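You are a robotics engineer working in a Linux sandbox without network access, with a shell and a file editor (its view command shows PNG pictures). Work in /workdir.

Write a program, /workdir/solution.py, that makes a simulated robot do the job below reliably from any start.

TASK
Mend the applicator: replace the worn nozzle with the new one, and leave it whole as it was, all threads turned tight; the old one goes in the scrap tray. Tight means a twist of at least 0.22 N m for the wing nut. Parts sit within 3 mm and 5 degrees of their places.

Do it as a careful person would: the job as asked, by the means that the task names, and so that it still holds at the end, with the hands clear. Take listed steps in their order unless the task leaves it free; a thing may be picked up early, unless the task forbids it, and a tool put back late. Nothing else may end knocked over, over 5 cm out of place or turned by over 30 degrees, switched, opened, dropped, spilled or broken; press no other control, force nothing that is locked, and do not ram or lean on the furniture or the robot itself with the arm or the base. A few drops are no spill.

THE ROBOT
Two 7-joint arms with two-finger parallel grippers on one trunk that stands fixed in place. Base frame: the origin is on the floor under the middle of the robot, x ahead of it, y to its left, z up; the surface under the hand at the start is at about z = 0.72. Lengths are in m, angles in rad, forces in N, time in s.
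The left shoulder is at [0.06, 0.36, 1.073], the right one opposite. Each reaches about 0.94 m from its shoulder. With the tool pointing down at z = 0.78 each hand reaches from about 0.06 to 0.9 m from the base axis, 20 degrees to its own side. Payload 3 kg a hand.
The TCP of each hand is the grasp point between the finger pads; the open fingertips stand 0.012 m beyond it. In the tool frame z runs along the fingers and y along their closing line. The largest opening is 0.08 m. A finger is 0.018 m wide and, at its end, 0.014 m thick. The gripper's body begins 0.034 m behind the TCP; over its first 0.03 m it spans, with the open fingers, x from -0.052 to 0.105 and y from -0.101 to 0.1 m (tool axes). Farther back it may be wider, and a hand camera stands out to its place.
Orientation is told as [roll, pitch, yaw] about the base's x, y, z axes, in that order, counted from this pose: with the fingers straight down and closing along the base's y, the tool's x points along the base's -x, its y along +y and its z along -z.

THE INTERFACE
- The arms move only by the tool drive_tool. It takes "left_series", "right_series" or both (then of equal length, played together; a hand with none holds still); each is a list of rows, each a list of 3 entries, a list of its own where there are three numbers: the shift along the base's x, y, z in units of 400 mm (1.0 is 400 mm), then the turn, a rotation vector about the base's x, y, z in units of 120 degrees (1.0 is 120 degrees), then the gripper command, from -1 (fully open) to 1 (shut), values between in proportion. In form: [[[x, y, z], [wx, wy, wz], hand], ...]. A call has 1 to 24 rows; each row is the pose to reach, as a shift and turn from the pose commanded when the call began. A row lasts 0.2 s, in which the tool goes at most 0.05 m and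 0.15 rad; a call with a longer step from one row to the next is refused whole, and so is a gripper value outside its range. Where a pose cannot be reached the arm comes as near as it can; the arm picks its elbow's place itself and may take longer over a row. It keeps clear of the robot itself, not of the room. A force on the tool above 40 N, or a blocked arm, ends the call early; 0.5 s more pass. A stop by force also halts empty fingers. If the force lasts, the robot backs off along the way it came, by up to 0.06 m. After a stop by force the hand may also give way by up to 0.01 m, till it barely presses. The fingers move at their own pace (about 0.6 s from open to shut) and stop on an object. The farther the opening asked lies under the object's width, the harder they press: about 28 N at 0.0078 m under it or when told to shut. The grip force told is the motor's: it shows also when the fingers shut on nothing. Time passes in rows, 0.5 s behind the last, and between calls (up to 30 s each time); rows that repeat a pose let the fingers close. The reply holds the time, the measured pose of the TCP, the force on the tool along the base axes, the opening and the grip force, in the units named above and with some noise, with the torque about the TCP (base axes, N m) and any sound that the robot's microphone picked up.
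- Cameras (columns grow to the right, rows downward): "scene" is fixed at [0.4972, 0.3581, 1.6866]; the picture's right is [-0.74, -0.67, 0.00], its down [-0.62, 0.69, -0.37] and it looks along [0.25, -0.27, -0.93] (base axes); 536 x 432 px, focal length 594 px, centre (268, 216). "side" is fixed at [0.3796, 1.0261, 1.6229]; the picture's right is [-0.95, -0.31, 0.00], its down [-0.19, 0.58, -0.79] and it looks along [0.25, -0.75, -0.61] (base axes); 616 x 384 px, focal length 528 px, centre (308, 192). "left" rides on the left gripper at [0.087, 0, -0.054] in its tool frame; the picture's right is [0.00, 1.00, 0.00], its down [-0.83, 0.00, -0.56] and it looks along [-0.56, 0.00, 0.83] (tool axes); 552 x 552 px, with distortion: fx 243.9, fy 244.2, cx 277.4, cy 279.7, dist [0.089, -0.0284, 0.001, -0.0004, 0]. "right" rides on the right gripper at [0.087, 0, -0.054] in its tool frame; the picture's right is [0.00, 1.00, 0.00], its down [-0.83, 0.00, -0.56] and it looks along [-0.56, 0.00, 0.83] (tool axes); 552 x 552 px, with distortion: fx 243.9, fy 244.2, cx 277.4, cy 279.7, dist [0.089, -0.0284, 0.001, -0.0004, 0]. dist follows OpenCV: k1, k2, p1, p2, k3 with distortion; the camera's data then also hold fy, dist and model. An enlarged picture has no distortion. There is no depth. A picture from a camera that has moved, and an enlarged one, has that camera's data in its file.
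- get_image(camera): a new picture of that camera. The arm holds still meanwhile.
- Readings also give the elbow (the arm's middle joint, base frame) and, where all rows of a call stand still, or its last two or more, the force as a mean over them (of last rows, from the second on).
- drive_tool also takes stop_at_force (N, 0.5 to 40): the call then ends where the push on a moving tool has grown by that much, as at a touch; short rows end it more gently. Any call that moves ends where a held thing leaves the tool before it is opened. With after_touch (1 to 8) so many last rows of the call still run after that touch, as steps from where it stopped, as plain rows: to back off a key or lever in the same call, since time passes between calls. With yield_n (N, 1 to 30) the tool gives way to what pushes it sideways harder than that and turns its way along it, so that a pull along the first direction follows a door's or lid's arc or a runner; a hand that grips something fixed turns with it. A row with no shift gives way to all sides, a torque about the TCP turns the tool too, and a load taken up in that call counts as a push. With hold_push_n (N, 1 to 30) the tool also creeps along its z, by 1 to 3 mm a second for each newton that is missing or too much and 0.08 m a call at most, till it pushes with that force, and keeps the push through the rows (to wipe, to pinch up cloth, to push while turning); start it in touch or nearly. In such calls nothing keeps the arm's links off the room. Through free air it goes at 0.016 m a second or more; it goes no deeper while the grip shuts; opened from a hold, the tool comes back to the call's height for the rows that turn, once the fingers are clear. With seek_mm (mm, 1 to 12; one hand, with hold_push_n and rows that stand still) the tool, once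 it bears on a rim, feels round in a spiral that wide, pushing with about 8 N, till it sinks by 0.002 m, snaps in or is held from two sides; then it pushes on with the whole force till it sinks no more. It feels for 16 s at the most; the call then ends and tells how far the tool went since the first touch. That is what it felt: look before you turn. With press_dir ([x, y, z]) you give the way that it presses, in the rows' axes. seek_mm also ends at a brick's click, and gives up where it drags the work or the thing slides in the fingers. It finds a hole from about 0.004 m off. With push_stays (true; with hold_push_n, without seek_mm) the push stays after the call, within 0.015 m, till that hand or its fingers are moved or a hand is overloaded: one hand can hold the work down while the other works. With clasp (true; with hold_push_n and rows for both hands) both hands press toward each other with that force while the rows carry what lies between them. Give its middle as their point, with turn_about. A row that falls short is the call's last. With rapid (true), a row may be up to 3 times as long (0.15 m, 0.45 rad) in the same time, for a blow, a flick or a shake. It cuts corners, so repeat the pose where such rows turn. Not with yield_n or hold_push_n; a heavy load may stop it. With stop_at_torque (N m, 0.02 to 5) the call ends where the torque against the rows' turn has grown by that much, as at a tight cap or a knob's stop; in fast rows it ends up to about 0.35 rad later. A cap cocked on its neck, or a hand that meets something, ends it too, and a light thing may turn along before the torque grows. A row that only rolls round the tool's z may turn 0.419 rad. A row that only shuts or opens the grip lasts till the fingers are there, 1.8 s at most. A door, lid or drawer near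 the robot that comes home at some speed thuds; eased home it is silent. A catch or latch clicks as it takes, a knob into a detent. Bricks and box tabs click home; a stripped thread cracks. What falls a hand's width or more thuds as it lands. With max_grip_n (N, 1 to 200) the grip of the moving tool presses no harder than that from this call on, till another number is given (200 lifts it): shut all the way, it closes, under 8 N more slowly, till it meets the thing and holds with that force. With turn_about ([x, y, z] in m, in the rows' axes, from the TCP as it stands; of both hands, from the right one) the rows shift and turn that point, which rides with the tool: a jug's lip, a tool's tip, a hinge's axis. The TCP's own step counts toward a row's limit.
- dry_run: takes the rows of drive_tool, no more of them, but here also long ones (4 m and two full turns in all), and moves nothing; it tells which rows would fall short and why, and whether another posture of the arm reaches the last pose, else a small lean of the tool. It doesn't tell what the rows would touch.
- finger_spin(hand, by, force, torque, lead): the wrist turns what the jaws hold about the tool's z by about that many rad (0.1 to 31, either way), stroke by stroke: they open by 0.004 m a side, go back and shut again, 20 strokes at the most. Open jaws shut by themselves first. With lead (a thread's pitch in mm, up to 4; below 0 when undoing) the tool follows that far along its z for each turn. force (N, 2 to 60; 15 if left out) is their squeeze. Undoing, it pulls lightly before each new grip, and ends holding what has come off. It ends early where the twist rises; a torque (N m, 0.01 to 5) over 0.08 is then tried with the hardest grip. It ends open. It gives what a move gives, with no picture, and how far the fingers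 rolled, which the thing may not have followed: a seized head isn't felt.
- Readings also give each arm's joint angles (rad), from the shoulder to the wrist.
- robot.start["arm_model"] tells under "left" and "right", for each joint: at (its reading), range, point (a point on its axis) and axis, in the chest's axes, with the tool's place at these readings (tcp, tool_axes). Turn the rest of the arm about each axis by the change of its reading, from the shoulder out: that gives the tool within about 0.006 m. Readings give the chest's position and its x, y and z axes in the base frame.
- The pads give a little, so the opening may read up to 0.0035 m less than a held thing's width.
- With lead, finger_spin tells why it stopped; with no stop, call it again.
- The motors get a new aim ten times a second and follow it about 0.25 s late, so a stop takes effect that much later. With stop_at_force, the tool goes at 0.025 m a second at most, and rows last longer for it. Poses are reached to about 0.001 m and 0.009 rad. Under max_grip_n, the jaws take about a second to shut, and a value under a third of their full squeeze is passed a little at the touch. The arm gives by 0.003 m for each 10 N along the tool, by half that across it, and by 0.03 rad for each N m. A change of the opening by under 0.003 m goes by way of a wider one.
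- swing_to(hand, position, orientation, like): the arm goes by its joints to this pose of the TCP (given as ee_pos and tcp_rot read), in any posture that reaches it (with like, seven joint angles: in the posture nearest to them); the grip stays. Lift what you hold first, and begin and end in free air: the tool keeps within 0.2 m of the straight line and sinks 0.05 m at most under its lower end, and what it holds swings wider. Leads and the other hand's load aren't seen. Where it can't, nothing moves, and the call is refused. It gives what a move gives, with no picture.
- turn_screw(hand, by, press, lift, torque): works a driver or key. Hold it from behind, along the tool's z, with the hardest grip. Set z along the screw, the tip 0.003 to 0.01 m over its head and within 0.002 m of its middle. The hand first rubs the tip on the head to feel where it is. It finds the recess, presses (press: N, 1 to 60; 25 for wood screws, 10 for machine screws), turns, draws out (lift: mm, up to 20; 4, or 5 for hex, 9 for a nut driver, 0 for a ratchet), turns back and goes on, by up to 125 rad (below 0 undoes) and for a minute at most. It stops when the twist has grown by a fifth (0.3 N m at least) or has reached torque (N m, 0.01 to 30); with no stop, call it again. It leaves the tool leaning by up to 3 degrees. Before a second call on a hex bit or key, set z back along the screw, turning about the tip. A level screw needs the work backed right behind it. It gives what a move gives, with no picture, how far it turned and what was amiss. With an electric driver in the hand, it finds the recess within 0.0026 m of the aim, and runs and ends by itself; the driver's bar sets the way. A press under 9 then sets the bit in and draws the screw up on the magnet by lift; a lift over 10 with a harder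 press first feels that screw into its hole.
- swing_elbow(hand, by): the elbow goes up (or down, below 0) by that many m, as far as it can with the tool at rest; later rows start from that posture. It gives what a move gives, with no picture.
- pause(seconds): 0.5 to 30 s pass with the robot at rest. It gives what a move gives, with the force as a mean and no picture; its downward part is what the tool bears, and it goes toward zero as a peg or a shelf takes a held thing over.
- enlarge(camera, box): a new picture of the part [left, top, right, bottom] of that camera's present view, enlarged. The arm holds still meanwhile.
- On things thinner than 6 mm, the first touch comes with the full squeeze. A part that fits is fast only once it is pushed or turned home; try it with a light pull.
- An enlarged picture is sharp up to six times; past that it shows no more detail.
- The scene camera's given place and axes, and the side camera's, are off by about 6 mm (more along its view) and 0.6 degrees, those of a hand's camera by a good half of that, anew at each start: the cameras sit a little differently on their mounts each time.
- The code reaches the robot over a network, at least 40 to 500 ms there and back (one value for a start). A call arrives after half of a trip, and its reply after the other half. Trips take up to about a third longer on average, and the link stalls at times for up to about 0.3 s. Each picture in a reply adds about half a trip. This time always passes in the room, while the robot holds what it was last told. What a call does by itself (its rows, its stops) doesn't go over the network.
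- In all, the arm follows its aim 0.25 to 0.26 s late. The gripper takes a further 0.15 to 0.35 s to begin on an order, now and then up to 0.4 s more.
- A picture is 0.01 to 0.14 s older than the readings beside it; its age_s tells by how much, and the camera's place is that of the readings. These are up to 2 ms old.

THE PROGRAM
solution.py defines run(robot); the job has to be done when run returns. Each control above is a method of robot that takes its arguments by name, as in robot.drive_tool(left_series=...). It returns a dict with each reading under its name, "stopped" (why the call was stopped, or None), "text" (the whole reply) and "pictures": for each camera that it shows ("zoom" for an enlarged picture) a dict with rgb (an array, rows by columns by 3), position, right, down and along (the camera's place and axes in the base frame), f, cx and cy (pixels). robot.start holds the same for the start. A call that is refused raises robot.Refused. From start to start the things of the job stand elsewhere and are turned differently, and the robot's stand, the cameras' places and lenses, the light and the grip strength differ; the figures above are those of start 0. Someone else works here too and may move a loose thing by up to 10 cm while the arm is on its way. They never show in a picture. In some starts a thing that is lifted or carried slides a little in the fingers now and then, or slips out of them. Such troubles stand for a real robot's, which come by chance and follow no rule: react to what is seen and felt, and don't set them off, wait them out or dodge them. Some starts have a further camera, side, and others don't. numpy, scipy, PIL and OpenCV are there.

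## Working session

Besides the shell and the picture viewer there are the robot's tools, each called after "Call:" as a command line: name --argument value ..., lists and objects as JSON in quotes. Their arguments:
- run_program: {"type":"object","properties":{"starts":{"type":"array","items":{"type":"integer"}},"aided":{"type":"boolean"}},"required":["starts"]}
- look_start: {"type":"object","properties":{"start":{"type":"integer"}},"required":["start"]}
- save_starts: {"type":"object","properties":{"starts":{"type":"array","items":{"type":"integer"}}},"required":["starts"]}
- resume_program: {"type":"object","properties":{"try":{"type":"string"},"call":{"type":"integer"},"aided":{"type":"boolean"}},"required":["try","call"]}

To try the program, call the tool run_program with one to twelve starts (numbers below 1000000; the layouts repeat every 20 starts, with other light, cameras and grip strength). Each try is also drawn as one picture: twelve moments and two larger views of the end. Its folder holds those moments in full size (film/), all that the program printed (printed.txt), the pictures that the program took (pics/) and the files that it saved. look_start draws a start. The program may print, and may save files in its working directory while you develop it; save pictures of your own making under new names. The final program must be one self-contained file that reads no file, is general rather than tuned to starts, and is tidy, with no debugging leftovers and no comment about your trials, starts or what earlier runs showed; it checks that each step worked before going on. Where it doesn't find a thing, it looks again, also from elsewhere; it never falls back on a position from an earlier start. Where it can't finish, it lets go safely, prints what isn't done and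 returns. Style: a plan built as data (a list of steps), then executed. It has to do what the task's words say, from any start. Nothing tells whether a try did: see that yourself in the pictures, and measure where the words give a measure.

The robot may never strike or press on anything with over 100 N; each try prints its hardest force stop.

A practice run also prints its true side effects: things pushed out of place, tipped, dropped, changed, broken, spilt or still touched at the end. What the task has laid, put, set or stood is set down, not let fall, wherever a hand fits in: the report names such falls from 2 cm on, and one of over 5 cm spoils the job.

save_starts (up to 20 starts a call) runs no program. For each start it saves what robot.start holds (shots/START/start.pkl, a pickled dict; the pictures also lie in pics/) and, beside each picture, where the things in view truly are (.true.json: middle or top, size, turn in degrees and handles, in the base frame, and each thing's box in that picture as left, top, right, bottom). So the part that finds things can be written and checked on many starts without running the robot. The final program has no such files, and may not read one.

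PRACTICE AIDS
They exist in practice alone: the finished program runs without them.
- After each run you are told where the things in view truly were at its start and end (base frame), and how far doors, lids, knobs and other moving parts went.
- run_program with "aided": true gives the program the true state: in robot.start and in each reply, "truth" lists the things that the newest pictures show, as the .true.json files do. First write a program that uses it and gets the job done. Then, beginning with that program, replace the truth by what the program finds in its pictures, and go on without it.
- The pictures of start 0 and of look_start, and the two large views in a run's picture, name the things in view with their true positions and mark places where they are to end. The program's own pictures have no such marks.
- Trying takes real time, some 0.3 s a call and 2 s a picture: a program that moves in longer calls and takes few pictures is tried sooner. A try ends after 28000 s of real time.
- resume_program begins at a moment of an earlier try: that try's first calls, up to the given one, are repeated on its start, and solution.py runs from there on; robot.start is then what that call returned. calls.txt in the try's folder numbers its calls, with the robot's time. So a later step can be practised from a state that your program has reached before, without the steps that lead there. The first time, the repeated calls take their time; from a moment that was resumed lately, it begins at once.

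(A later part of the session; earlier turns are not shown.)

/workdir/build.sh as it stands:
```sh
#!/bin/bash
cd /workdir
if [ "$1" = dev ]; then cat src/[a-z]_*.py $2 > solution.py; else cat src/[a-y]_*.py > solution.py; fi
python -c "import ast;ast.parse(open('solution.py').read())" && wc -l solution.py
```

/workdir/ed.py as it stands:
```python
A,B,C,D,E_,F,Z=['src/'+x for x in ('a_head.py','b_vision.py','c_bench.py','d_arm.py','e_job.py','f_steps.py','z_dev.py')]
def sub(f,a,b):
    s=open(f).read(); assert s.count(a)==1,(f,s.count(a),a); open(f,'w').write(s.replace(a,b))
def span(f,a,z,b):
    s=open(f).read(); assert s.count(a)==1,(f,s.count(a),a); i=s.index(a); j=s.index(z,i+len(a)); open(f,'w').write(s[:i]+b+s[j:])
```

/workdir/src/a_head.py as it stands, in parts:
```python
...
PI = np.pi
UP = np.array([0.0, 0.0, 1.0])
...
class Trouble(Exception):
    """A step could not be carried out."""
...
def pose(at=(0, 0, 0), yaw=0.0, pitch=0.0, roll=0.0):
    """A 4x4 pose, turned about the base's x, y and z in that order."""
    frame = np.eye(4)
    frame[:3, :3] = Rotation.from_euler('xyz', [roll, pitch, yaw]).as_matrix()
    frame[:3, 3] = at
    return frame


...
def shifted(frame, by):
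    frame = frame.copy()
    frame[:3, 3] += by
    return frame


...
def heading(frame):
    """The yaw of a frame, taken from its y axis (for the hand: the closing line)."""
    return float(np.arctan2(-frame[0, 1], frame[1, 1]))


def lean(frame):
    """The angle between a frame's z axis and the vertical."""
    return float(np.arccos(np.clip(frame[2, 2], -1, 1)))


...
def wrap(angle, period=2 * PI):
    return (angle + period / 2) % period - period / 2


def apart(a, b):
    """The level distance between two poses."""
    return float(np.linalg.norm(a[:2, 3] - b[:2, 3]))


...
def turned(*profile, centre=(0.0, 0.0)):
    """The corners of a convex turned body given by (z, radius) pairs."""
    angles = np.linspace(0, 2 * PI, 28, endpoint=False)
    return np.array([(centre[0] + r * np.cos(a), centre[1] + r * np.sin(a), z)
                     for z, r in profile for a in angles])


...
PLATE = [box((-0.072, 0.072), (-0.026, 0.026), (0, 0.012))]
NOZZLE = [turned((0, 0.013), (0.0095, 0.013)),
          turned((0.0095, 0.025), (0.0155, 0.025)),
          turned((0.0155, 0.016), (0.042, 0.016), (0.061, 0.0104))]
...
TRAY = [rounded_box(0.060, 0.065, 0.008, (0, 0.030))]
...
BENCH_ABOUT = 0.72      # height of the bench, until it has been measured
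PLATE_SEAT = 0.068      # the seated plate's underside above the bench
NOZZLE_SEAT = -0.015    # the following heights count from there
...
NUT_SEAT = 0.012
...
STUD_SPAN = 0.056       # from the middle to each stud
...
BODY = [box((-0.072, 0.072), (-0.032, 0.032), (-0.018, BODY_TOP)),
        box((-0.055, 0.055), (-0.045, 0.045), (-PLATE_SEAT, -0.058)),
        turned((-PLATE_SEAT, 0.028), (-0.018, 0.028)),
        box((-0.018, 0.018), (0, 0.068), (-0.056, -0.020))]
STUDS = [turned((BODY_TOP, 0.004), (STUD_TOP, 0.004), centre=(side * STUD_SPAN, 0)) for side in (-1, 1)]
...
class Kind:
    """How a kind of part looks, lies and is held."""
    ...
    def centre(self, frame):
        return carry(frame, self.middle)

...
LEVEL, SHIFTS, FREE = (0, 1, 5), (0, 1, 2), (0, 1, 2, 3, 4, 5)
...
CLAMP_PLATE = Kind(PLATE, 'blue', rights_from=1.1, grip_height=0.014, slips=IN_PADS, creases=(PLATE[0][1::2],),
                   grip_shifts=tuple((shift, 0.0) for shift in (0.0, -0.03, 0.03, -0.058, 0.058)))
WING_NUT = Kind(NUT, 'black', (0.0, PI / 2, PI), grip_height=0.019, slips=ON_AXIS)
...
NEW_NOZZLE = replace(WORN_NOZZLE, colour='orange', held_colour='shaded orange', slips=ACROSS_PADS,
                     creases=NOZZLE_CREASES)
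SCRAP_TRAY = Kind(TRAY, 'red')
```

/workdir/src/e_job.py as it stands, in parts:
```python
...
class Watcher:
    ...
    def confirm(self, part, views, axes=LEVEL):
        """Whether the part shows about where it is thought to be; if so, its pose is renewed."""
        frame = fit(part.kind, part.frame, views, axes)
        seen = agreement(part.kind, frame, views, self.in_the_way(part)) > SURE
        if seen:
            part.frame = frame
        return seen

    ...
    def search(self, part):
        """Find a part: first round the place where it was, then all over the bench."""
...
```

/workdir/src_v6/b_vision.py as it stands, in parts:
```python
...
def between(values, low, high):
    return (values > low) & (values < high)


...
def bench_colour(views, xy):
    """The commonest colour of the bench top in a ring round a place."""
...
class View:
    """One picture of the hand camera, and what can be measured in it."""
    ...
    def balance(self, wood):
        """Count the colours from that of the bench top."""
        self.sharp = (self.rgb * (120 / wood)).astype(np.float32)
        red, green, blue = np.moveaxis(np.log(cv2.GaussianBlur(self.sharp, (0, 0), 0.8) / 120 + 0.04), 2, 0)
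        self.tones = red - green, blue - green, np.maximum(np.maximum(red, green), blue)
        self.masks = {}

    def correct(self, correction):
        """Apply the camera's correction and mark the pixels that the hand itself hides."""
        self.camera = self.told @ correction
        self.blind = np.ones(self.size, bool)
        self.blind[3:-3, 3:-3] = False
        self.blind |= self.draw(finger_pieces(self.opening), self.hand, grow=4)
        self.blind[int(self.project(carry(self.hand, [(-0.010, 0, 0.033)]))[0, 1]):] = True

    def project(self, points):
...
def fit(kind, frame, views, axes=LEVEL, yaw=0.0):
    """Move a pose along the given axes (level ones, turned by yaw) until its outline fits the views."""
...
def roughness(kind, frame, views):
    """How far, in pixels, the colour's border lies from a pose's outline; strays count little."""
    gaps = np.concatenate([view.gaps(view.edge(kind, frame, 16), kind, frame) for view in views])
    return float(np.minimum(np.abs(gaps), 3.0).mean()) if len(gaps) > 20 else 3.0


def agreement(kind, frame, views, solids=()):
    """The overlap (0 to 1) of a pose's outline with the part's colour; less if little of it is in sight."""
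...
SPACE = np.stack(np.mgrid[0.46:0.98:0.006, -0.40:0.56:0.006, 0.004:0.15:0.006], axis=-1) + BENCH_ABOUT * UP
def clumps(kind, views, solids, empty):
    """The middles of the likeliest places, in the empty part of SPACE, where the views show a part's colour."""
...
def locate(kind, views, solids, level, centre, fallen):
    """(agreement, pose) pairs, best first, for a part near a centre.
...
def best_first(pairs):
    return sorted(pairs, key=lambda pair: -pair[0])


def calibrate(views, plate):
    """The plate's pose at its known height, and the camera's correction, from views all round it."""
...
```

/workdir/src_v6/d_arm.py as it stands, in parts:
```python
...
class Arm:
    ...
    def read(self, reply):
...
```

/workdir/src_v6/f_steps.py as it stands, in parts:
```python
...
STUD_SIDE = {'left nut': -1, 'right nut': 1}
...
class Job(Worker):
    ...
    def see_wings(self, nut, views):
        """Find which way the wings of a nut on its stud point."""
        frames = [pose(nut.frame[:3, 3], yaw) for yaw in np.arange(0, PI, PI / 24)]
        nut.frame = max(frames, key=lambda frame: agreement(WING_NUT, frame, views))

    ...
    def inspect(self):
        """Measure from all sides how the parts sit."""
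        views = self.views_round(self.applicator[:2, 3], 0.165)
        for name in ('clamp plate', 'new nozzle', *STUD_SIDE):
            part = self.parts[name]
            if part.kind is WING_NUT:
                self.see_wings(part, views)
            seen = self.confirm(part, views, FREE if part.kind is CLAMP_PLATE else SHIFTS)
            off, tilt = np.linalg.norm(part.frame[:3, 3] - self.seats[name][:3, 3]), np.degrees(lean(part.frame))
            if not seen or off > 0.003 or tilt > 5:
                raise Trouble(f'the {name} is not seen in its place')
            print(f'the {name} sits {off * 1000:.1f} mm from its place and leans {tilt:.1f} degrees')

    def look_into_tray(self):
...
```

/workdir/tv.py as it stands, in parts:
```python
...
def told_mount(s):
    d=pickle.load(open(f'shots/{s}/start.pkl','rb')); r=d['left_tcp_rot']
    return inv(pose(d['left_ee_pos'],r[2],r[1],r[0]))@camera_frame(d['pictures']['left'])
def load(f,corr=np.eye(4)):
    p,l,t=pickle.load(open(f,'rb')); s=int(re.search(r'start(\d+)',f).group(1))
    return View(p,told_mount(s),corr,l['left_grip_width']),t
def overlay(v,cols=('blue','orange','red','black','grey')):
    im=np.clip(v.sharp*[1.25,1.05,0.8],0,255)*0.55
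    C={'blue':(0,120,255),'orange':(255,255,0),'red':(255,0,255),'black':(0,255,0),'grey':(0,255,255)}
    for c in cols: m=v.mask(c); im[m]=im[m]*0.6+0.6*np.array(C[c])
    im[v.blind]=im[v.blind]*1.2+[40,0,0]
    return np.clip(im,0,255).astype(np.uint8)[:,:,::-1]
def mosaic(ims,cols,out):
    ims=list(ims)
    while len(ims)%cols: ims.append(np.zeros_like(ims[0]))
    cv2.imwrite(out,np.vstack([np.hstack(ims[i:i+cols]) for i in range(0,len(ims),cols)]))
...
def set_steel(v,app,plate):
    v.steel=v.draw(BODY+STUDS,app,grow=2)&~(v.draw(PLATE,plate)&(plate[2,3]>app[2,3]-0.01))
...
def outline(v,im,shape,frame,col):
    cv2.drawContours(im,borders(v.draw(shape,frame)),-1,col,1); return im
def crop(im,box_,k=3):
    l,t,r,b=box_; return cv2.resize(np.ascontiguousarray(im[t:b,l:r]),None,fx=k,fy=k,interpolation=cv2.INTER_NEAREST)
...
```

```bash
cd /workdir && cat src/b_vision.py
```

```text
# ---------------------------------------------------------------- pictures

# The rules take a pixel's redness, blueness and lightness (logarithms, counted from the bench
# top's), and whether the applicator's steel lies behind it.
COLOURS = {
    'wood': lambda red, blue, light, steel:
        between(blue, -0.22, 0.088 + 0.5 * red + 0.2 * light.clip(-0.25, 0.2))
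        & (np.abs(red + 0.3 * blue) < 0.08) & (light > -0.7),
    'blue': lambda red, blue, light, steel: blue - red > 0.85,
    'orange': lambda red, blue, light, steel: (red > 0.28) & yellowish(red, blue, light),
    'shaded orange': lambda red, blue, light, steel: (red > 0.28) & (yellowish(red, blue, light) | (light < -0.3)),
    'red': lambda red, blue, light, steel: (red > 0.42) & ~yellowish(red, blue, light),
    'black': lambda red, blue, light, steel:
        between(blue, np.minimum(0.185 + 0.25 * light, 0.19), 0.35 - 0.35 * light.clip(max=0))
        & (red < 0.3) & (~steel | (light < -0.75)),
    'grey': lambda red, blue, light, steel:
        between(blue - 0.05 * light, 0.055, np.where(steel, 0.19, 0.35)) & between(red, -0.22, 0.38) & (light < 0.2),
}


def between(values, low, high):
    return (values > low) & (values < high)


def yellowish(red, blue, light):
    return blue < np.minimum(-0.12 + 0.25 * light, 0.4 - red).clip(-0.8, -0.12)


def bench_colour(views, xy):
    """The commonest colour of the bench top in a ring round a place."""
    pixels = []
    for view in views:
        ring = between(np.linalg.norm(view.hits(BENCH_ABOUT)[..., :2] - xy, axis=2), 0.07, 0.16)
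        pixels.extend(cv2.blur(view.rgb, (5, 5))[ring & ~view.blind][::41] + 1)
    pixels = np.array(pixels)
    tints = np.log(pixels[:, ::2] / pixels[:, 1:2])
    alike = cdist(tints, tints) < 0.06
    return np.median(pixels[alike[alike.sum(1).argmax()]], axis=0)


def finger_pieces(opening):
    """The two fingers in the hand's frame (origin at the TCP, z back toward the wrist)."""
    gap = opening / 2
    finger = np.vstack([box((-0.009, 0.009), (gap, gap + 0.014), (-0.012, 0.009)),
                        box((-0.011, 0.011), (gap + 0.004, gap + 0.026), (0.036,))])
    return [finger, finger * [1, -1, 1]]


def camera_frame(picture):
    """The pose that a picture gives for its camera."""
    axes = np.column_stack([picture[name] for name in ('right', 'down', 'along')])
    frame = pose(picture['position'])
    frame[:3, :3] = Rotation.from_matrix(axes).as_matrix()
    return frame


def widened(mask, pixels):
    return cv2.dilate(mask.astype(np.uint8), cv2.getStructuringElement(cv2.MORPH_ELLIPSE, (2 * pixels + 1,) * 2)) > 0


def borders(mask):
    return cv2.findContours(mask.astype(np.uint8), cv2.RETR_EXTERNAL, cv2.CHAIN_APPROX_NONE)[0]


def filled(mask):
    return cv2.drawContours(np.zeros(mask.shape, np.uint8), borders(mask), -1, 1, cv2.FILLED) > 0


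class View:
    """One picture of the hand camera, and what can be measured in it."""

    def __init__(self, picture, mount, correction, opening, wood):
        self.rgb = picture['rgb'].astype(np.float32)
        self.size = self.rgb.shape[:2]
        self.steel = np.zeros(self.size, bool)
        self.focal = np.array([picture['f'], picture.get('fy', picture['f'])])
        self.centre = np.array([picture['cx'], picture['cy']]) - 0.5
        self.dist = np.array(picture.get('dist', np.zeros(5)), float)
        self.told = camera_frame(picture)
        self.hand, self.opening = self.told @ inv(mount), opening
        self.lookalikes = {}
        self.balance(self.rgb.mean((0, 1)) if wood is None else wood)
        self.correct(correction)

    def balance(self, wood):
        """Count the colours from that of the bench top."""
        self.sharp = (self.rgb * (120 / wood)).astype(np.float32)
        red, green, blue = np.moveaxis(np.log(cv2.GaussianBlur(self.sharp, (0, 0), 0.8) / 120 + 0.04), 2, 0)
        self.tones = red - green, blue - green, np.maximum(np.maximum(red, green), blue)
        self.masks = {}

    def correct(self, correction):
        """Apply the camera's correction and mark the pixels that the hand itself hides."""
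        self.camera = self.told @ correction
        self.blind = np.ones(self.size, bool)
        self.blind[3:-3, 3:-3] = False
        self.blind |= self.draw(finger_pieces(self.opening), self.hand, grow=4)
        self.blind[int(self.project(carry(self.hand, [(-0.010, 0, 0.033)]))[0, 1]):] = True

    def project(self, points):
        local = (np.asarray(points) - self.camera[:3, 3]) @ self.camera[:3, :3]
        x, y = (local[:, :2] / np.maximum(local[:, 2:], 1e-3)).T
        k1, k2, p1, p2, k3 = self.dist
        r2 = np.minimum(x * x + y * y, 2.8)
        radial = 1 + r2 * (k1 + r2 * (k2 + r2 * k3))
        bent = np.column_stack([x * radial + 2 * p1 * x * y + p2 * (r2 + 2 * x * x),
                                y * radial + p1 * (r2 + 2 * y * y) + 2 * p2 * x * y])
        return np.clip(bent * self.focal + self.centre, -5000, 5000)

    def distance(self, point):
        """How far a point is from the camera; a metre more if it is out of sight."""
        return np.linalg.norm(point - self.camera[:3, 3]) + 1 - self.at(~self.blind, [point])[0]

    def straighten(self, pixels):
        """Pixels as points on the ideal image plane at distance 1."""
        matrix = np.array([[self.focal[0], 0, self.centre[0]], [0, self.focal[1], self.centre[1]], [0, 0, 1]])
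        return cv2.undistortPoints(np.array(pixels, float).reshape(-1, 1, 2), matrix, self.dist).reshape(-1, 2)

    def hits(self, level):
        """For each pixel, the point where its ray meets a level."""
        flat = self.straighten(np.moveaxis(np.indices(self.size)[::-1], 0, 2))
        rays = np.column_stack([flat, np.ones(len(flat))]) @ self.camera[:3, :3].T
        lengths = (level - self.camera[2, 3]) / np.minimum(rays[:, 2:], -0.01)
        return (self.camera[:3, 3] + lengths * rays).reshape(*self.size, 3)

    def draw(self, shape, frame, grow=0):
        """The pixels that a shape covers, with a rim of so many more."""
        canvas = np.zeros(self.size, np.uint8)
        for piece in shape:
            hull = cv2.convexHull(np.round(self.project(carry(frame, piece)) * 16).astype(np.int32))
            cv2.fillConvexPoly(canvas, hull, 1, shift=4)
            if grow:
                cv2.polylines(canvas, [hull], True, 1, thickness=2 * grow, shift=4)
        return canvas > 0

    def at(self, mask, points):
        """A mask's values where these points show; zero outside the picture."""
        cols, rows = np.round(self.project(points)).astype(int).T
        inside = between(rows, -1, self.size[0]) & between(cols, -1, self.size[1])
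        return mask[rows * inside, cols * inside] * inside

    def cover(self, solids, kind, frame):
        """The pixels where these (shape, frame) pairs may hide a part."""
        pieces = [carry(where, piece) for shape, where in solids for piece in shape]
        eye, farthest = self.camera[:3, 3], kind.centre(frame)
        return self.draw([piece for piece in pieces if piece[:, 2].max() > kind.bottom(frame) + 0.003
                          and np.min((piece - farthest) @ (farthest - eye)) < 0], np.eye(4), grow=1)

    def blind_to(self, colour):
        """The pixels that tell nothing about a colour: the hand's, and those of known things that resemble it."""
        return self.blind | self.lookalikes.get(colour, False)

    def mask(self, colour):
        """The pixels of a colour, without specks."""
        if colour not in self.masks:
            found = COLOURS[colour](*self.tones, self.steel).astype(np.uint8)
            found = cv2.morphologyEx(found, cv2.MORPH_CLOSE, np.ones((3, 3)))
            self.masks[colour] = cv2.morphologyEx(found, cv2.MORPH_OPEN, np.ones((3, 3))) > 0
        return self.masks[colour] & ~self.blind_to(colour)

    def edge(self, kind, frame, reach, most=240):
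        """Straightened points on the border of a part's colour near its outline, finer than a pixel."""
        near = self.draw(kind.shape, frame, grow=reach)
        contours = [c[:, 0] for c in borders(self.mask(kind.colour) & near) if len(c) >= 12]
        if not contours:
            return np.zeros((0, 2))
        points = np.vstack(contours)
        along = np.vstack([np.roll(c, -3, axis=0) - np.roll(c, 3, axis=0) for c in contours])
        cut_off = widened(self.blind_to(kind.colour) | ~near, 2)
        keep = np.flatnonzero(~cut_off[points[:, 1], points[:, 0]] & along.any(1))
        if len(keep) < 8:
            return np.zeros((0, 2))
        keep = keep[::1 + len(keep) // most]
        outward = along[keep, ::-1] * [-1, 1] / np.linalg.norm(along[keep], axis=1, keepdims=True)
        points = points[keep] + 0.5 * outward
        steps = np.linspace(-2.5, 2.5, 11)
        for _ in range(2):
            across = (points[:, None] + steps[:, None] * outward[:, None]).astype(np.float32)
            profile = cv2.remap(self.sharp, across[..., 0], across[..., 1], cv2.INTER_LINEAR)
            contrast = profile[:, :1] - profile[:, -1:]
            share = ((profile - profile[:, -1:]) * contrast).sum(2) / ((contrast ** 2).sum(2) + 1)
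            width = (share[:, 1:] + share[:, :-1]).sum(1) / 2 * (steps[1] - steps[0])
            points += np.clip(steps[0] + width, -1.2, 1.2)[:, None] * outward
        return self.straighten(points)

    def gaps(self, edge, kind, frame, camera=None):
        """How far, in pixels, straightened edge points lie from a part's outline or nearest crease."""
        camera = self.camera if camera is None else camera

        def outside(piece):
            local = (carry(frame, piece) - camera[:3, 3]) @ camera[:3, :3]
            flat = local[:, :2] / np.maximum(local[:, 2:], 5e-3)
            hull = flat[cv2.convexHull(flat.astype(np.float32), returnPoints=False)[:, 0]]
            sides = np.roll(hull, -1, axis=0) - hull
            normals = sides[:, ::-1] * [1, -1] / (np.linalg.norm(sides, axis=1, keepdims=True) + 1e-12)
            return (edge @ normals.T - (hull * normals).sum(1)).max(1)

        gaps = np.min([outside(piece) for piece in kind.shape], axis=0)
        for other in map(outside, kind.creases):
            gaps = np.where(np.abs(other) < np.abs(gaps), other, gaps)
        return gaps * self.focal[0]


# ---------------------------------------------------------------- finding parts

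TYPICAL_CHANGE = np.array([0.001] * 3 + [0.03] * 3)


def fit(kind, frame, views, axes=LEVEL, yaw=0.0):
    """Move a pose along the given axes (level ones, turned by yaw) until its outline fits the views."""
    axes = list(axes)
    for reach, tolerance in ((16, 4.0), (7, 0.8)):
        edges = [view.edge(kind, frame, reach) for view in views]
        about = pose(kind.centre(frame), yaw)
        local = inv(about) @ frame

        def moved(steps):
            change = np.zeros(6)
            change[axes] = steps * TYPICAL_CHANGE[axes]
            return about @ nudge(change) @ local

        def misfit(steps):
            return np.concatenate([view.gaps(edge, kind, moved(steps)) for view, edge in zip(views, edges)]
                                  + [0.3 * steps])

        frame = moved(least_squares(misfit, np.zeros(len(axes)), loss='cauchy', f_scale=tolerance, max_nfev=15).x)
    return frame


def roughness(kind, frame, views):
    """How far, in pixels, the colour's border lies from a pose's outline; strays count little."""
    gaps = np.concatenate([view.gaps(view.edge(kind, frame, 16), kind, frame) for view in views])
    return float(np.minimum(np.abs(gaps), 3.0).mean()) if len(gaps) > 20 else 3.0


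def agreement(kind, frame, views, solids=()):
    """The overlap (0 to 1) of a pose's outline with the part's colour; less if little of it is in sight."""
    both = either = in_sight = 0
    for view in views:
        clear = ~view.blind_to(kind.colour)
        share = view.at(clear, carry(frame, kind.points[::5])).mean()
        if share < 0.2:
            continue
        drawn = view.draw(kind.shape, frame) & clear
        near = view.draw(kind.shape, frame, grow=3 + int(0.2 * np.sqrt(drawn.sum())))
        seen = filled(view.mask(kind.colour) & near) & clear
        unhidden = drawn & (seen | ~view.cover(solids, kind, frame))
        both += np.count_nonzero(drawn & seen)
        either += np.count_nonzero(unhidden | seen)
        in_sight += share * unhidden.sum() / max(drawn.sum(), 1)
    return both / max(either, 100) * min(in_sight / min(0.45 * len(views), 1.3), 1)


def seen_in_hand(kind, frame, view, axes):
    """A gripped part's pose: the expected one, unless the picture plainly shows it elsewhere."""
    starts = [shifted(frame, view.hand[:3, 0] * off) for off in ((-0.004, 0.0, 0.004) if 0 in axes else (0.0,))]
    starts += [shifted(frame, -UP * drop) for drop in np.arange(0.008, kind.sag, 0.008) if 2 in axes]
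    best = min((fit(kind, start, [view], axes, heading(view.hand)) for start in starts),
               key=lambda other: roughness(kind, other, [view]))
    plainly = roughness(kind, best, [view]) < 0.75 * roughness(kind, frame, [view]) - 0.1
    near = np.linalg.norm(kind.centre(best) - kind.centre(frame)) < kind.sag + 0.006
    return best if plainly and near else frame


SPACE = np.stack(np.mgrid[0.46:0.98:0.006, -0.40:0.56:0.006, 0.004:0.15:0.006], axis=-1) + BENCH_ABOUT * UP


def clumps(kind, views, solids, empty):
    """The middles of the likeliest places, in the empty part of SPACE, where the views show a part's colour."""
    points, votes = SPACE[empty], np.zeros(empty.shape)
    for view in views:
        shown = widened(filled(view.mask(kind.colour)), 1)
        unknown = np.any([view.blind_to(kind.colour)] + [view.draw(shape, frame) for shape, frame in solids], axis=0)
        votes[empty] += view.at(np.where(shown, 1, np.where(unknown, 0, -2)), points)
    votes = np.clip(votes - 1, 0, 3)
    radius = np.linalg.norm(kind.corners - kind.middle, axis=1).max()
    for _ in range(3):
        density = ndimage.gaussian_filter(votes, radius / 0.018, mode='constant')
        if density.max() < 0.01:
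            return
        centre = SPACE.reshape(-1, 3)[density.argmax()]
        for _ in range(3):
            ball = np.linalg.norm(SPACE - centre, axis=3) < 1.2 * radius
            centre = np.average(SPACE[ball], axis=0, weights=votes[ball] + 1e-6)
        votes[ball] = 0
        yield centre


def guesses(kind, views, centre, rests):
    """For each way of lying, a few poses at this centre that start from the one most filled with colour."""
    def filling(frame):
        return sum(view.at(view.mask(kind.colour), carry(frame, kind.points[::3])).mean() for view in views)

    for rest in rests:
        lying = 0 < rest < PI
        for spin in (0.0, PI / 2) if lying and kind.period == PI else (0.0,):
            frames = [pose(centre, yaw, roll=rest) @ pose(-kind.middle, spin)
                      for yaw in np.arange(0, 2 * PI if lying else kind.period, PI / 8)]
            yield from frames[np.argmax([filling(frame) for frame in frames]) % 4::4]


def locate(kind, views, solids, level, centre, fallen):
    """(agreement, pose) pairs, best first, for a part near a centre.

    A part that has not fallen stands upright on the level; a fallen one may lie anyhow and on anything.
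    """
    def scored(frames, doubt=0.0):
        return best_first((agreement(kind, frame, views, solids) - doubt, frame) for frame in frames)

    frames = guesses(kind, views, centre, kind.rests if fallen else (0.0,))
    if not fallen:
        return scored(fit(kind, frame, views) for _, frame in scored(kind.settled(f, level) for f in frames)[:2])
    loose = scored(fit(kind, frame, views, FREE) for _, frame in scored(frames))
    loose = scored((fit(kind, fit(kind, frame, views, FREE), views, FREE) for _, frame in loose[:4]), 0.035)
    return best_first(loose + scored(fit(kind, kind.settled(frame, level), views) for _, frame in loose) + scored(
        (fit(kind, kind.settled(frame, kind.bottom(frame)), views, (0, 1, 2, 5)) for _, frame in loose), 0.02))


def best_first(pairs):
    return sorted(pairs, key=lambda pair: -pair[0])


def calibrate(views, plate):
    """The plate's pose at its known height, and the camera's correction, from views all round it."""
    edges = [view.edge(CLAMP_PLATE, plate, 14, most=400) for view in views]
    scale = np.array([0.001, 0.001, 0.01] + [0.001] * 3 + [0.004] * 3)

    def poses(steps):
        x, y, yaw, *correction = steps * scale
        return plate @ pose((x, y, 0), yaw), nudge(correction)

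    def misfit(steps):
        frame, correction = poses(steps)
        return np.concatenate([view.gaps(edge, CLAMP_PLATE, frame, view.told @ correction)
                               for view, edge in zip(views, edges)] + [0.3 * steps[3:]])

    steps = np.zeros(9)
    for tolerance in (4.0, 1.0, 0.4):
        steps = least_squares(misfit, steps, loss='cauchy', f_scale=tolerance, max_nfev=30).x
    return poses(steps)
```

```bash
cd /workdir && cat > t29.py <<'E'
exec(open('tv.py').read())
import json
def pic(f):
    p=json.load(open(f)); p['rgb']=cv2.imread(f[:-5]+'.png')[:,:,::-1].copy(); return p
for run in sorted(glob.glob('runs/04[45]_start*')):
    s=int(re.search(r'start(\d+)',run).group(1)); mount=told_mount(s%20)
    fs=[f for f in sorted(glob.glob(run+'/pics/*_left.json')) if '/000_' not in f]
    V=[View(pic(f),mount,np.eye(4),0.08,None) for f in fs[:11]]
    plain=replace(CLAMP_PLATE,creases=()); h=BENCH_ABOUT+PLATE_SEAT
    c=clumps(plain,V[:3],(),between(SPACE[...,2]-h,-0.009,0.021))
    plate=best_first(locate(plain,V[:3],(),h,x,False)[0] for x in c)[0][1]
    plate=pose(plate[:3,3],wrap(heading(plate)+PI/2,PI)-PI/2)
    wood=bench_colour(V[:3],plate[:2,3])
    for v in V: v.balance(wood)
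    for _ in range(2):
        plate,corr=calibrate(V,plate)
        for v in V: v.correct(corr)
    # the inspection views: the last four that stand round the applicator
    I=[]
    for f in fs[::-1]:
        v=View(pic(f),mount,corr,0.08,wood)
        if apart(v.hand,plate)<0.035 and abs(v.hand[2,3]-0.885)<0.02: I.append(v)
        if len(I)==4: break
    for v in I: set_steel(v,plate,plate)
    out=[]
    for kind,seat in [(CLAMP_PLATE,plate),(NEW_NOZZLE,shifted(plate,UP*NOZZLE_SEAT))]+[(WING_NUT,plate@pose((k*STUD_SPAN,0,NUT_SEAT))) for k in (-1,1)]:
        fr=seat
        if kind is WING_NUT: fr=max((pose(seat[:3,3],y) for y in np.arange(0,PI,PI/24)),key=lambda f:agreement(kind,f,I))
        g=fit(kind,fr,I,FREE)
        out.append(f'{np.linalg.norm(kind.centre(g)-kind.centre(seat))*1000:4.1f}/{np.linalg.norm(g[:3,3]-seat[:3,3])*1000:3.1f}mm {np.degrees(lean(g)):4.1f}deg')
    print(f'{s:6d}',len(I),' | '.join(out),flush=True)
E
python t29.py
```

```text
    79 4  0.7/0.7mm  0.4deg |  0.3/0.7mm  0.7deg |  0.2/0.2mm  0.2deg |  0.3/0.3mm  0.2deg
    80 4  0.9/0.9mm  0.3deg |  0.2/0.5mm  0.9deg |  0.3/0.4mm  1.5deg |  0.1/0.2mm  0.9deg
    81 4  1.1/1.1mm  0.4deg |  0.7/0.6mm  0.2deg |  0.4/0.5mm  1.7deg |  0.6/0.5mm  1.6deg
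    82 4  0.9/0.9mm  0.2deg |  0.7/0.9mm  1.1deg |  0.4/0.6mm  1.2deg |  0.4/0.3mm  0.9deg
    83 4  0.3/0.2mm  0.1deg | 11.7/26.6mm 28.3deg |  0.4/0.4mm  1.0deg |  0.2/0.3mm  1.4deg
    84 4  0.8/0.8mm  0.4deg |  0.8/1.0mm  0.6deg |  0.2/0.3mm  0.9deg |  0.2/0.2mm  0.3deg
    85 4  1.0/1.0mm  0.4deg |  1.3/1.6mm  0.8deg |  0.4/0.7mm  2.0deg |  0.2/0.3mm  1.3deg
    86 4  1.0/1.0mm  0.4deg |  0.4/0.7mm  0.7deg |  0.1/0.1mm  0.2deg |  0.1/0.1mm  0.3deg
    87 4  0.3/0.3mm  0.2deg |  0.4/0.6mm  0.8deg |  0.1/0.3mm  1.1deg |  1.0/0.7mm  1.4deg
    88 4  0.3/0.3mm  0.3deg |  0.2/0.3mm  0.3deg |  0.3/0.6mm  1.5deg |  0.4/0.4mm  0.3deg
    89 4  1.5/1.5mm  0.3deg |  0.4/1.0mm  1.1deg |  0.5/0.7mm  1.7deg |  0.7/0.8mm  1.7deg
    96 4  1.0/1.0mm  0.4deg |  0.7/0.9mm  0.8deg |  0.3/0.4mm  0.8deg |  0.2/0.2mm  1.1deg
   111 4  0.8/0.8mm  0.1deg |  0.4/0.6mm  0.3deg |  0.2/0.4mm  1.0deg |  0.8/0.7mm  0.5deg
  5012 4  1.1/1.0mm  0.4deg |  0.8/1.0mm  0.5deg |  0.3/0.3mm  0.4deg |  0.1/0.1mm  0.9deg
 70413 4  1.3/1.3mm  0.3deg |  0.9/0.7mm  0.4deg |  0.2/0.3mm  0.9deg |  0.8/0.7mm  0.4deg
    90 4  1.1/1.1mm  0.2deg |  0.9/0.8mm  0.5deg |  0.3/0.2mm  0.4deg |  0.5/0.4mm  0.6deg
    92 4  1.0/1.0mm  0.2deg |  0.7/0.6mm  0.5deg |  0.2/0.6mm  2.0deg |  0.2/0.4mm  1.3deg
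    93 4  0.2/0.2mm  0.2deg |  0.5/0.6mm  0.2deg |  0.1/0.3mm  0.9deg |  0.1/0.3mm  1.1deg
    94 4  0.9/0.9mm  0.1deg |  1.2/1.7mm  1.1deg |  0.3/0.6mm  1.9deg |  0.4/0.6mm  1.3deg
    95 4  1.1/1.1mm  0.1deg |  1.0/1.1mm  0.8deg |  0.7/0.7mm  0.6deg |  0.7/0.5mm  1.3deg
    97 4  0.8/0.8mm  0.0deg |  0.4/0.6mm  0.5deg |  0.2/0.6mm  2.3deg |  0.5/0.4mm  0.6deg
    98 4  1.3/1.3mm  0.2deg |  0.8/0.5mm  0.7deg |  0.3/0.6mm  1.6deg |  0.2/0.4mm  1.6deg
```

```bash
cd /workdir && sed "s#runs/04\[45\]_start\*#runs/044_start83#" t29.py > t30.py && cat >> t30.py <<'E'
seat=shifted(plate,UP*NOZZLE_SEAT)
g=fit(NEW_NOZZLE,seat,I,FREE); g2=fit(NEW_NOZZLE,seat,I,SHIFTS); g3=fit(NEW_NOZZLE,g2,I,FREE)
solids=[(BODY+STUDS,plate),(PLATE,plate)]
for n,f in (('seat',seat),('free',g),('shifts',g2),('shifts+free',g3)):
    print(n,np.round((f[:3,3]-seat[:3,3])*1000,1),round(np.degrees(lean(f)),1),round(agreement(NEW_NOZZLE,f,I,solids),3),round(roughness(NEW_NOZZLE,f,I),2))
ims=[];ov=[]
for v in I:
    c=v.project([NEW_NOZZLE.centre(seat)])[0].astype(int); b=(c[0]-55,c[1]-55,c[0]+55,c[1]+55)
    im=np.ascontiguousarray(v.rgb.astype(np.uint8)[:,:,::-1]); ims.append(crop(im,b))
    o=np.ascontiguousarray(overlay(v,('orange',))); outline(v,o,NOZZLE,seat,(0,255,0)); outline(v,o,NOZZLE,g,(0,0,255)); ov.append(crop(o,b))
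mosaic(ims+ov,4,'view/a.png')
E
python t30.py
```

```text
    83 4  0.3/0.2mm  0.1deg | 11.7/26.6mm 28.3deg |  0.4/0.4mm  1.0deg |  0.2/0.3mm  1.4deg
seat [0. 0. 0.] 0.0 0.982 1.61
free [-1.  25.9  6.3] 28.3 0.9 1.77
shifts [ 0.3  0.5 -0.6] 0.0 0.989 1.51
shifts+free [-1.  26.1  6.5] 28.7 0.898 1.77
```

View /workdir/view/a.png

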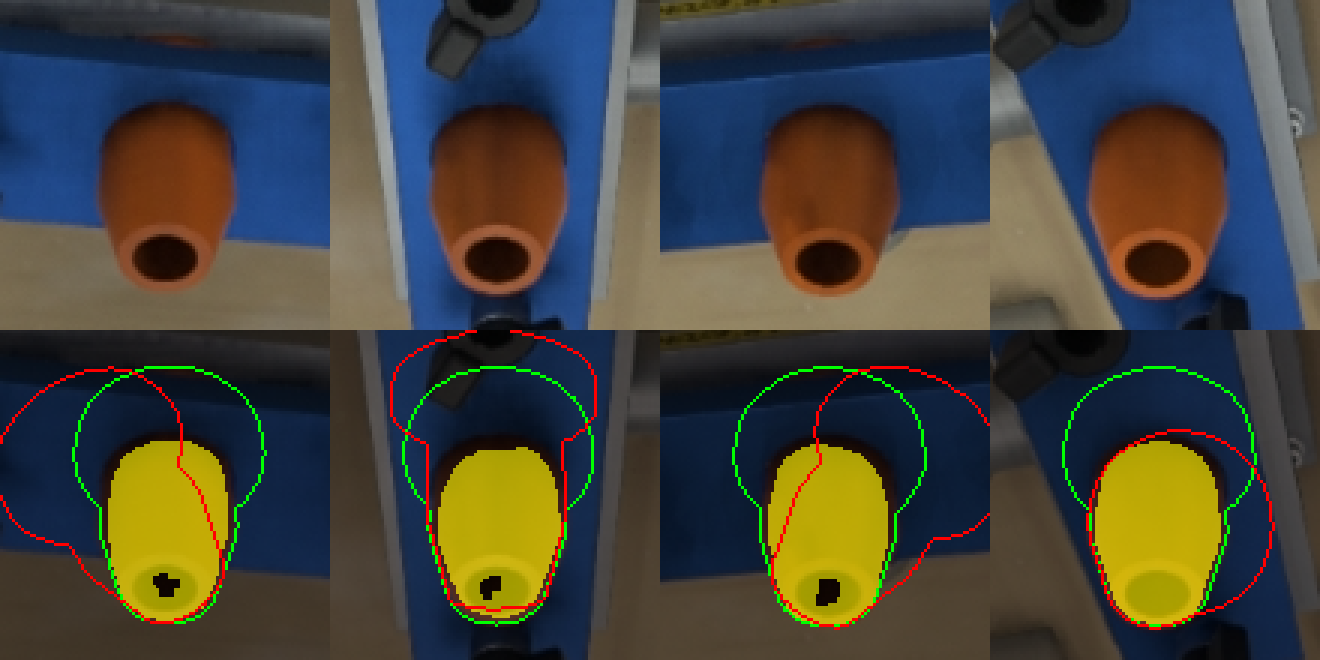

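```bash
cd /workdir && python - <<'E'
from ed import *
sub(A, """SCRAP_TRAY = Kind(TRAY, 'red')
""", """SPOUT = Kind([turned((0.027, 0.016), (0.042, 0.016), (0.061, 0.0104))], 'shaded orange')    # above the plate
SCRAP_TRAY = Kind(TRAY, 'red')
""")
span(F, """        for name in ('clamp plate', 'new nozzle', *STUD_SIDE):
            part = self.parts[name]
            if part.kind is WING_NUT:""", """            print(f'the {name} sits""", """        for name in ('clamp plate', 'new nozzle', *STUD_SIDE):
            part = self.parts[name]
            if part.kind is WING_NUT:
                self.see_wings(part, views)
            seen = self.confirm(part, views, SHIFTS)
            frame = fit(SPOUT if part.kind is NEW_NOZZLE else part.kind, part.frame, views, FREE)
            off, tilt = np.linalg.norm(frame[:3, 3] - self.seats[name][:3, 3]), np.degrees(lean(frame))
            if not seen or off > 0.003 or tilt > 5:
                raise Trouble(f'the {name} is not seen in its place')
""")
E
sed -e "s/g=fit(kind,fr,I,FREE)/g=fit(SPOUT if kind is NEW_NOZZLE else kind,fit(kind,fr,I,SHIFTS),I,FREE)/" t29.py > t31.py && python t31.py
```

```text
    79 4  0.7/0.7mm  0.4deg |  0.4/0.6mm  0.7deg |  0.2/0.2mm  0.2deg |  0.3/0.3mm  0.2deg
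    80 4  0.9/0.9mm  0.3deg |  0.8/0.9mm  0.6deg |  0.3/0.4mm  1.5deg |  0.1/0.2mm  0.9deg
    81 4  1.1/1.1mm  0.4deg |  0.7/1.0mm  1.1deg |  0.4/0.5mm  1.7deg |  0.6/0.5mm  1.6deg
    82 4  0.9/0.9mm  0.2deg |  1.0/1.0mm  0.5deg |  0.4/0.6mm  1.2deg |  0.4/0.3mm  0.9deg
    83 4  0.3/0.2mm  0.1deg |  0.9/0.9mm  0.6deg |  0.4/0.4mm  1.0deg |  0.2/0.3mm  1.4deg
    84 4  0.8/0.8mm  0.4deg |  0.9/1.2mm  0.6deg |  0.2/0.3mm  0.9deg |  0.2/0.2mm  0.3deg
    85 4  1.0/1.0mm  0.4deg |  1.2/1.4mm  0.9deg |  0.4/0.7mm  2.0deg |  0.2/0.3mm  1.3deg
    86 4  1.0/1.0mm  0.4deg |  0.4/0.9mm  1.0deg |  0.1/0.1mm  0.2deg |  0.1/0.1mm  0.3deg
    87 4  0.3/0.3mm  0.2deg |  1.0/0.9mm  0.3deg |  0.1/0.3mm  1.1deg |  1.0/0.7mm  1.4deg
    88 4  0.3/0.3mm  0.3deg |  0.3/0.3mm  0.1deg |  0.3/0.6mm  1.5deg |  0.4/0.4mm  0.3deg
    89 4  1.5/1.5mm  0.3deg |  0.7/1.5mm  1.4deg |  0.5/0.7mm  1.7deg |  0.7/0.8mm  1.7deg
    96 4  1.0/1.0mm  0.4deg |  0.9/0.9mm  0.3deg |  0.3/0.4mm  0.8deg |  0.2/0.2mm  1.1deg
   111 4  0.8/0.8mm  0.1deg |  0.7/0.9mm  0.5deg |  0.2/0.4mm  1.0deg |  0.8/0.7mm  0.5deg
  5012 4  1.1/1.0mm  0.4deg |  1.1/1.4mm  0.6deg |  0.3/0.3mm  0.4deg |  0.1/0.1mm  0.9deg
 70413 4  1.3/1.3mm  0.3deg |  1.4/1.7mm  0.9deg |  0.2/0.3mm  0.9deg |  0.8/0.7mm  0.4deg
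    90 4  1.1/1.1mm  0.2deg |  1.0/1.0mm  0.3deg |  0.3/0.2mm  0.4deg |  0.5/0.4mm  0.6deg
    92 4  1.0/1.0mm  0.2deg |  1.0/1.3mm  0.9deg |  0.2/0.6mm  2.0deg |  0.2/0.4mm  1.3deg
    93 4  0.2/0.2mm  0.2deg |  0.5/0.5mm  0.6deg |  0.1/0.3mm  0.9deg |  0.1/0.3mm  1.1deg
    94 4  0.9/0.9mm  0.1deg |  1.0/1.1mm  0.4deg |  0.3/0.6mm  1.9deg |  0.4/0.6mm  1.3deg
    95 4  1.1/1.1mm  0.1deg |  1.3/1.4mm  0.5deg |  0.7/0.7mm  0.6deg |  0.7/0.5mm  1.3deg
    97 4  0.8/0.8mm  0.0deg |  0.6/0.8mm  0.7deg |  0.2/0.6mm  2.3deg |  0.5/0.4mm  0.6deg
    98 4  1.3/1.3mm  0.2deg |  1.1/1.0mm  0.6deg |  0.3/0.6mm  1.6deg |  0.2/0.4mm  1.6deg
```

```bash
cd /workdir && ./build.sh && awk 'length>120' solution.py; diff fallback_v4.py solution.py; cp solution.py fallback_v5.py
```

```text
1843 solution.py
223a224
> SPOUT = Kind([turned((0.027, 0.016), (0.042, 0.016), (0.061, 0.0104))], 'shaded orange')    # above the plate
1738,1739c1739,1741
<             seen = self.confirm(part, views, FREE if part.kind is CLAMP_PLATE else SHIFTS)
<             off, tilt = np.linalg.norm(part.frame[:3, 3] - self.seats[name][:3, 3]), np.degrees(lean(part.frame))
---
>             seen = self.confirm(part, views, SHIFTS)
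>             frame = fit(SPOUT if part.kind is NEW_NOZZLE else part.kind, part.frame, views, FREE)
>             off, tilt = np.linalg.norm(frame[:3, 3] - self.seats[name][:3, 3]), np.degrees(lean(frame))
```

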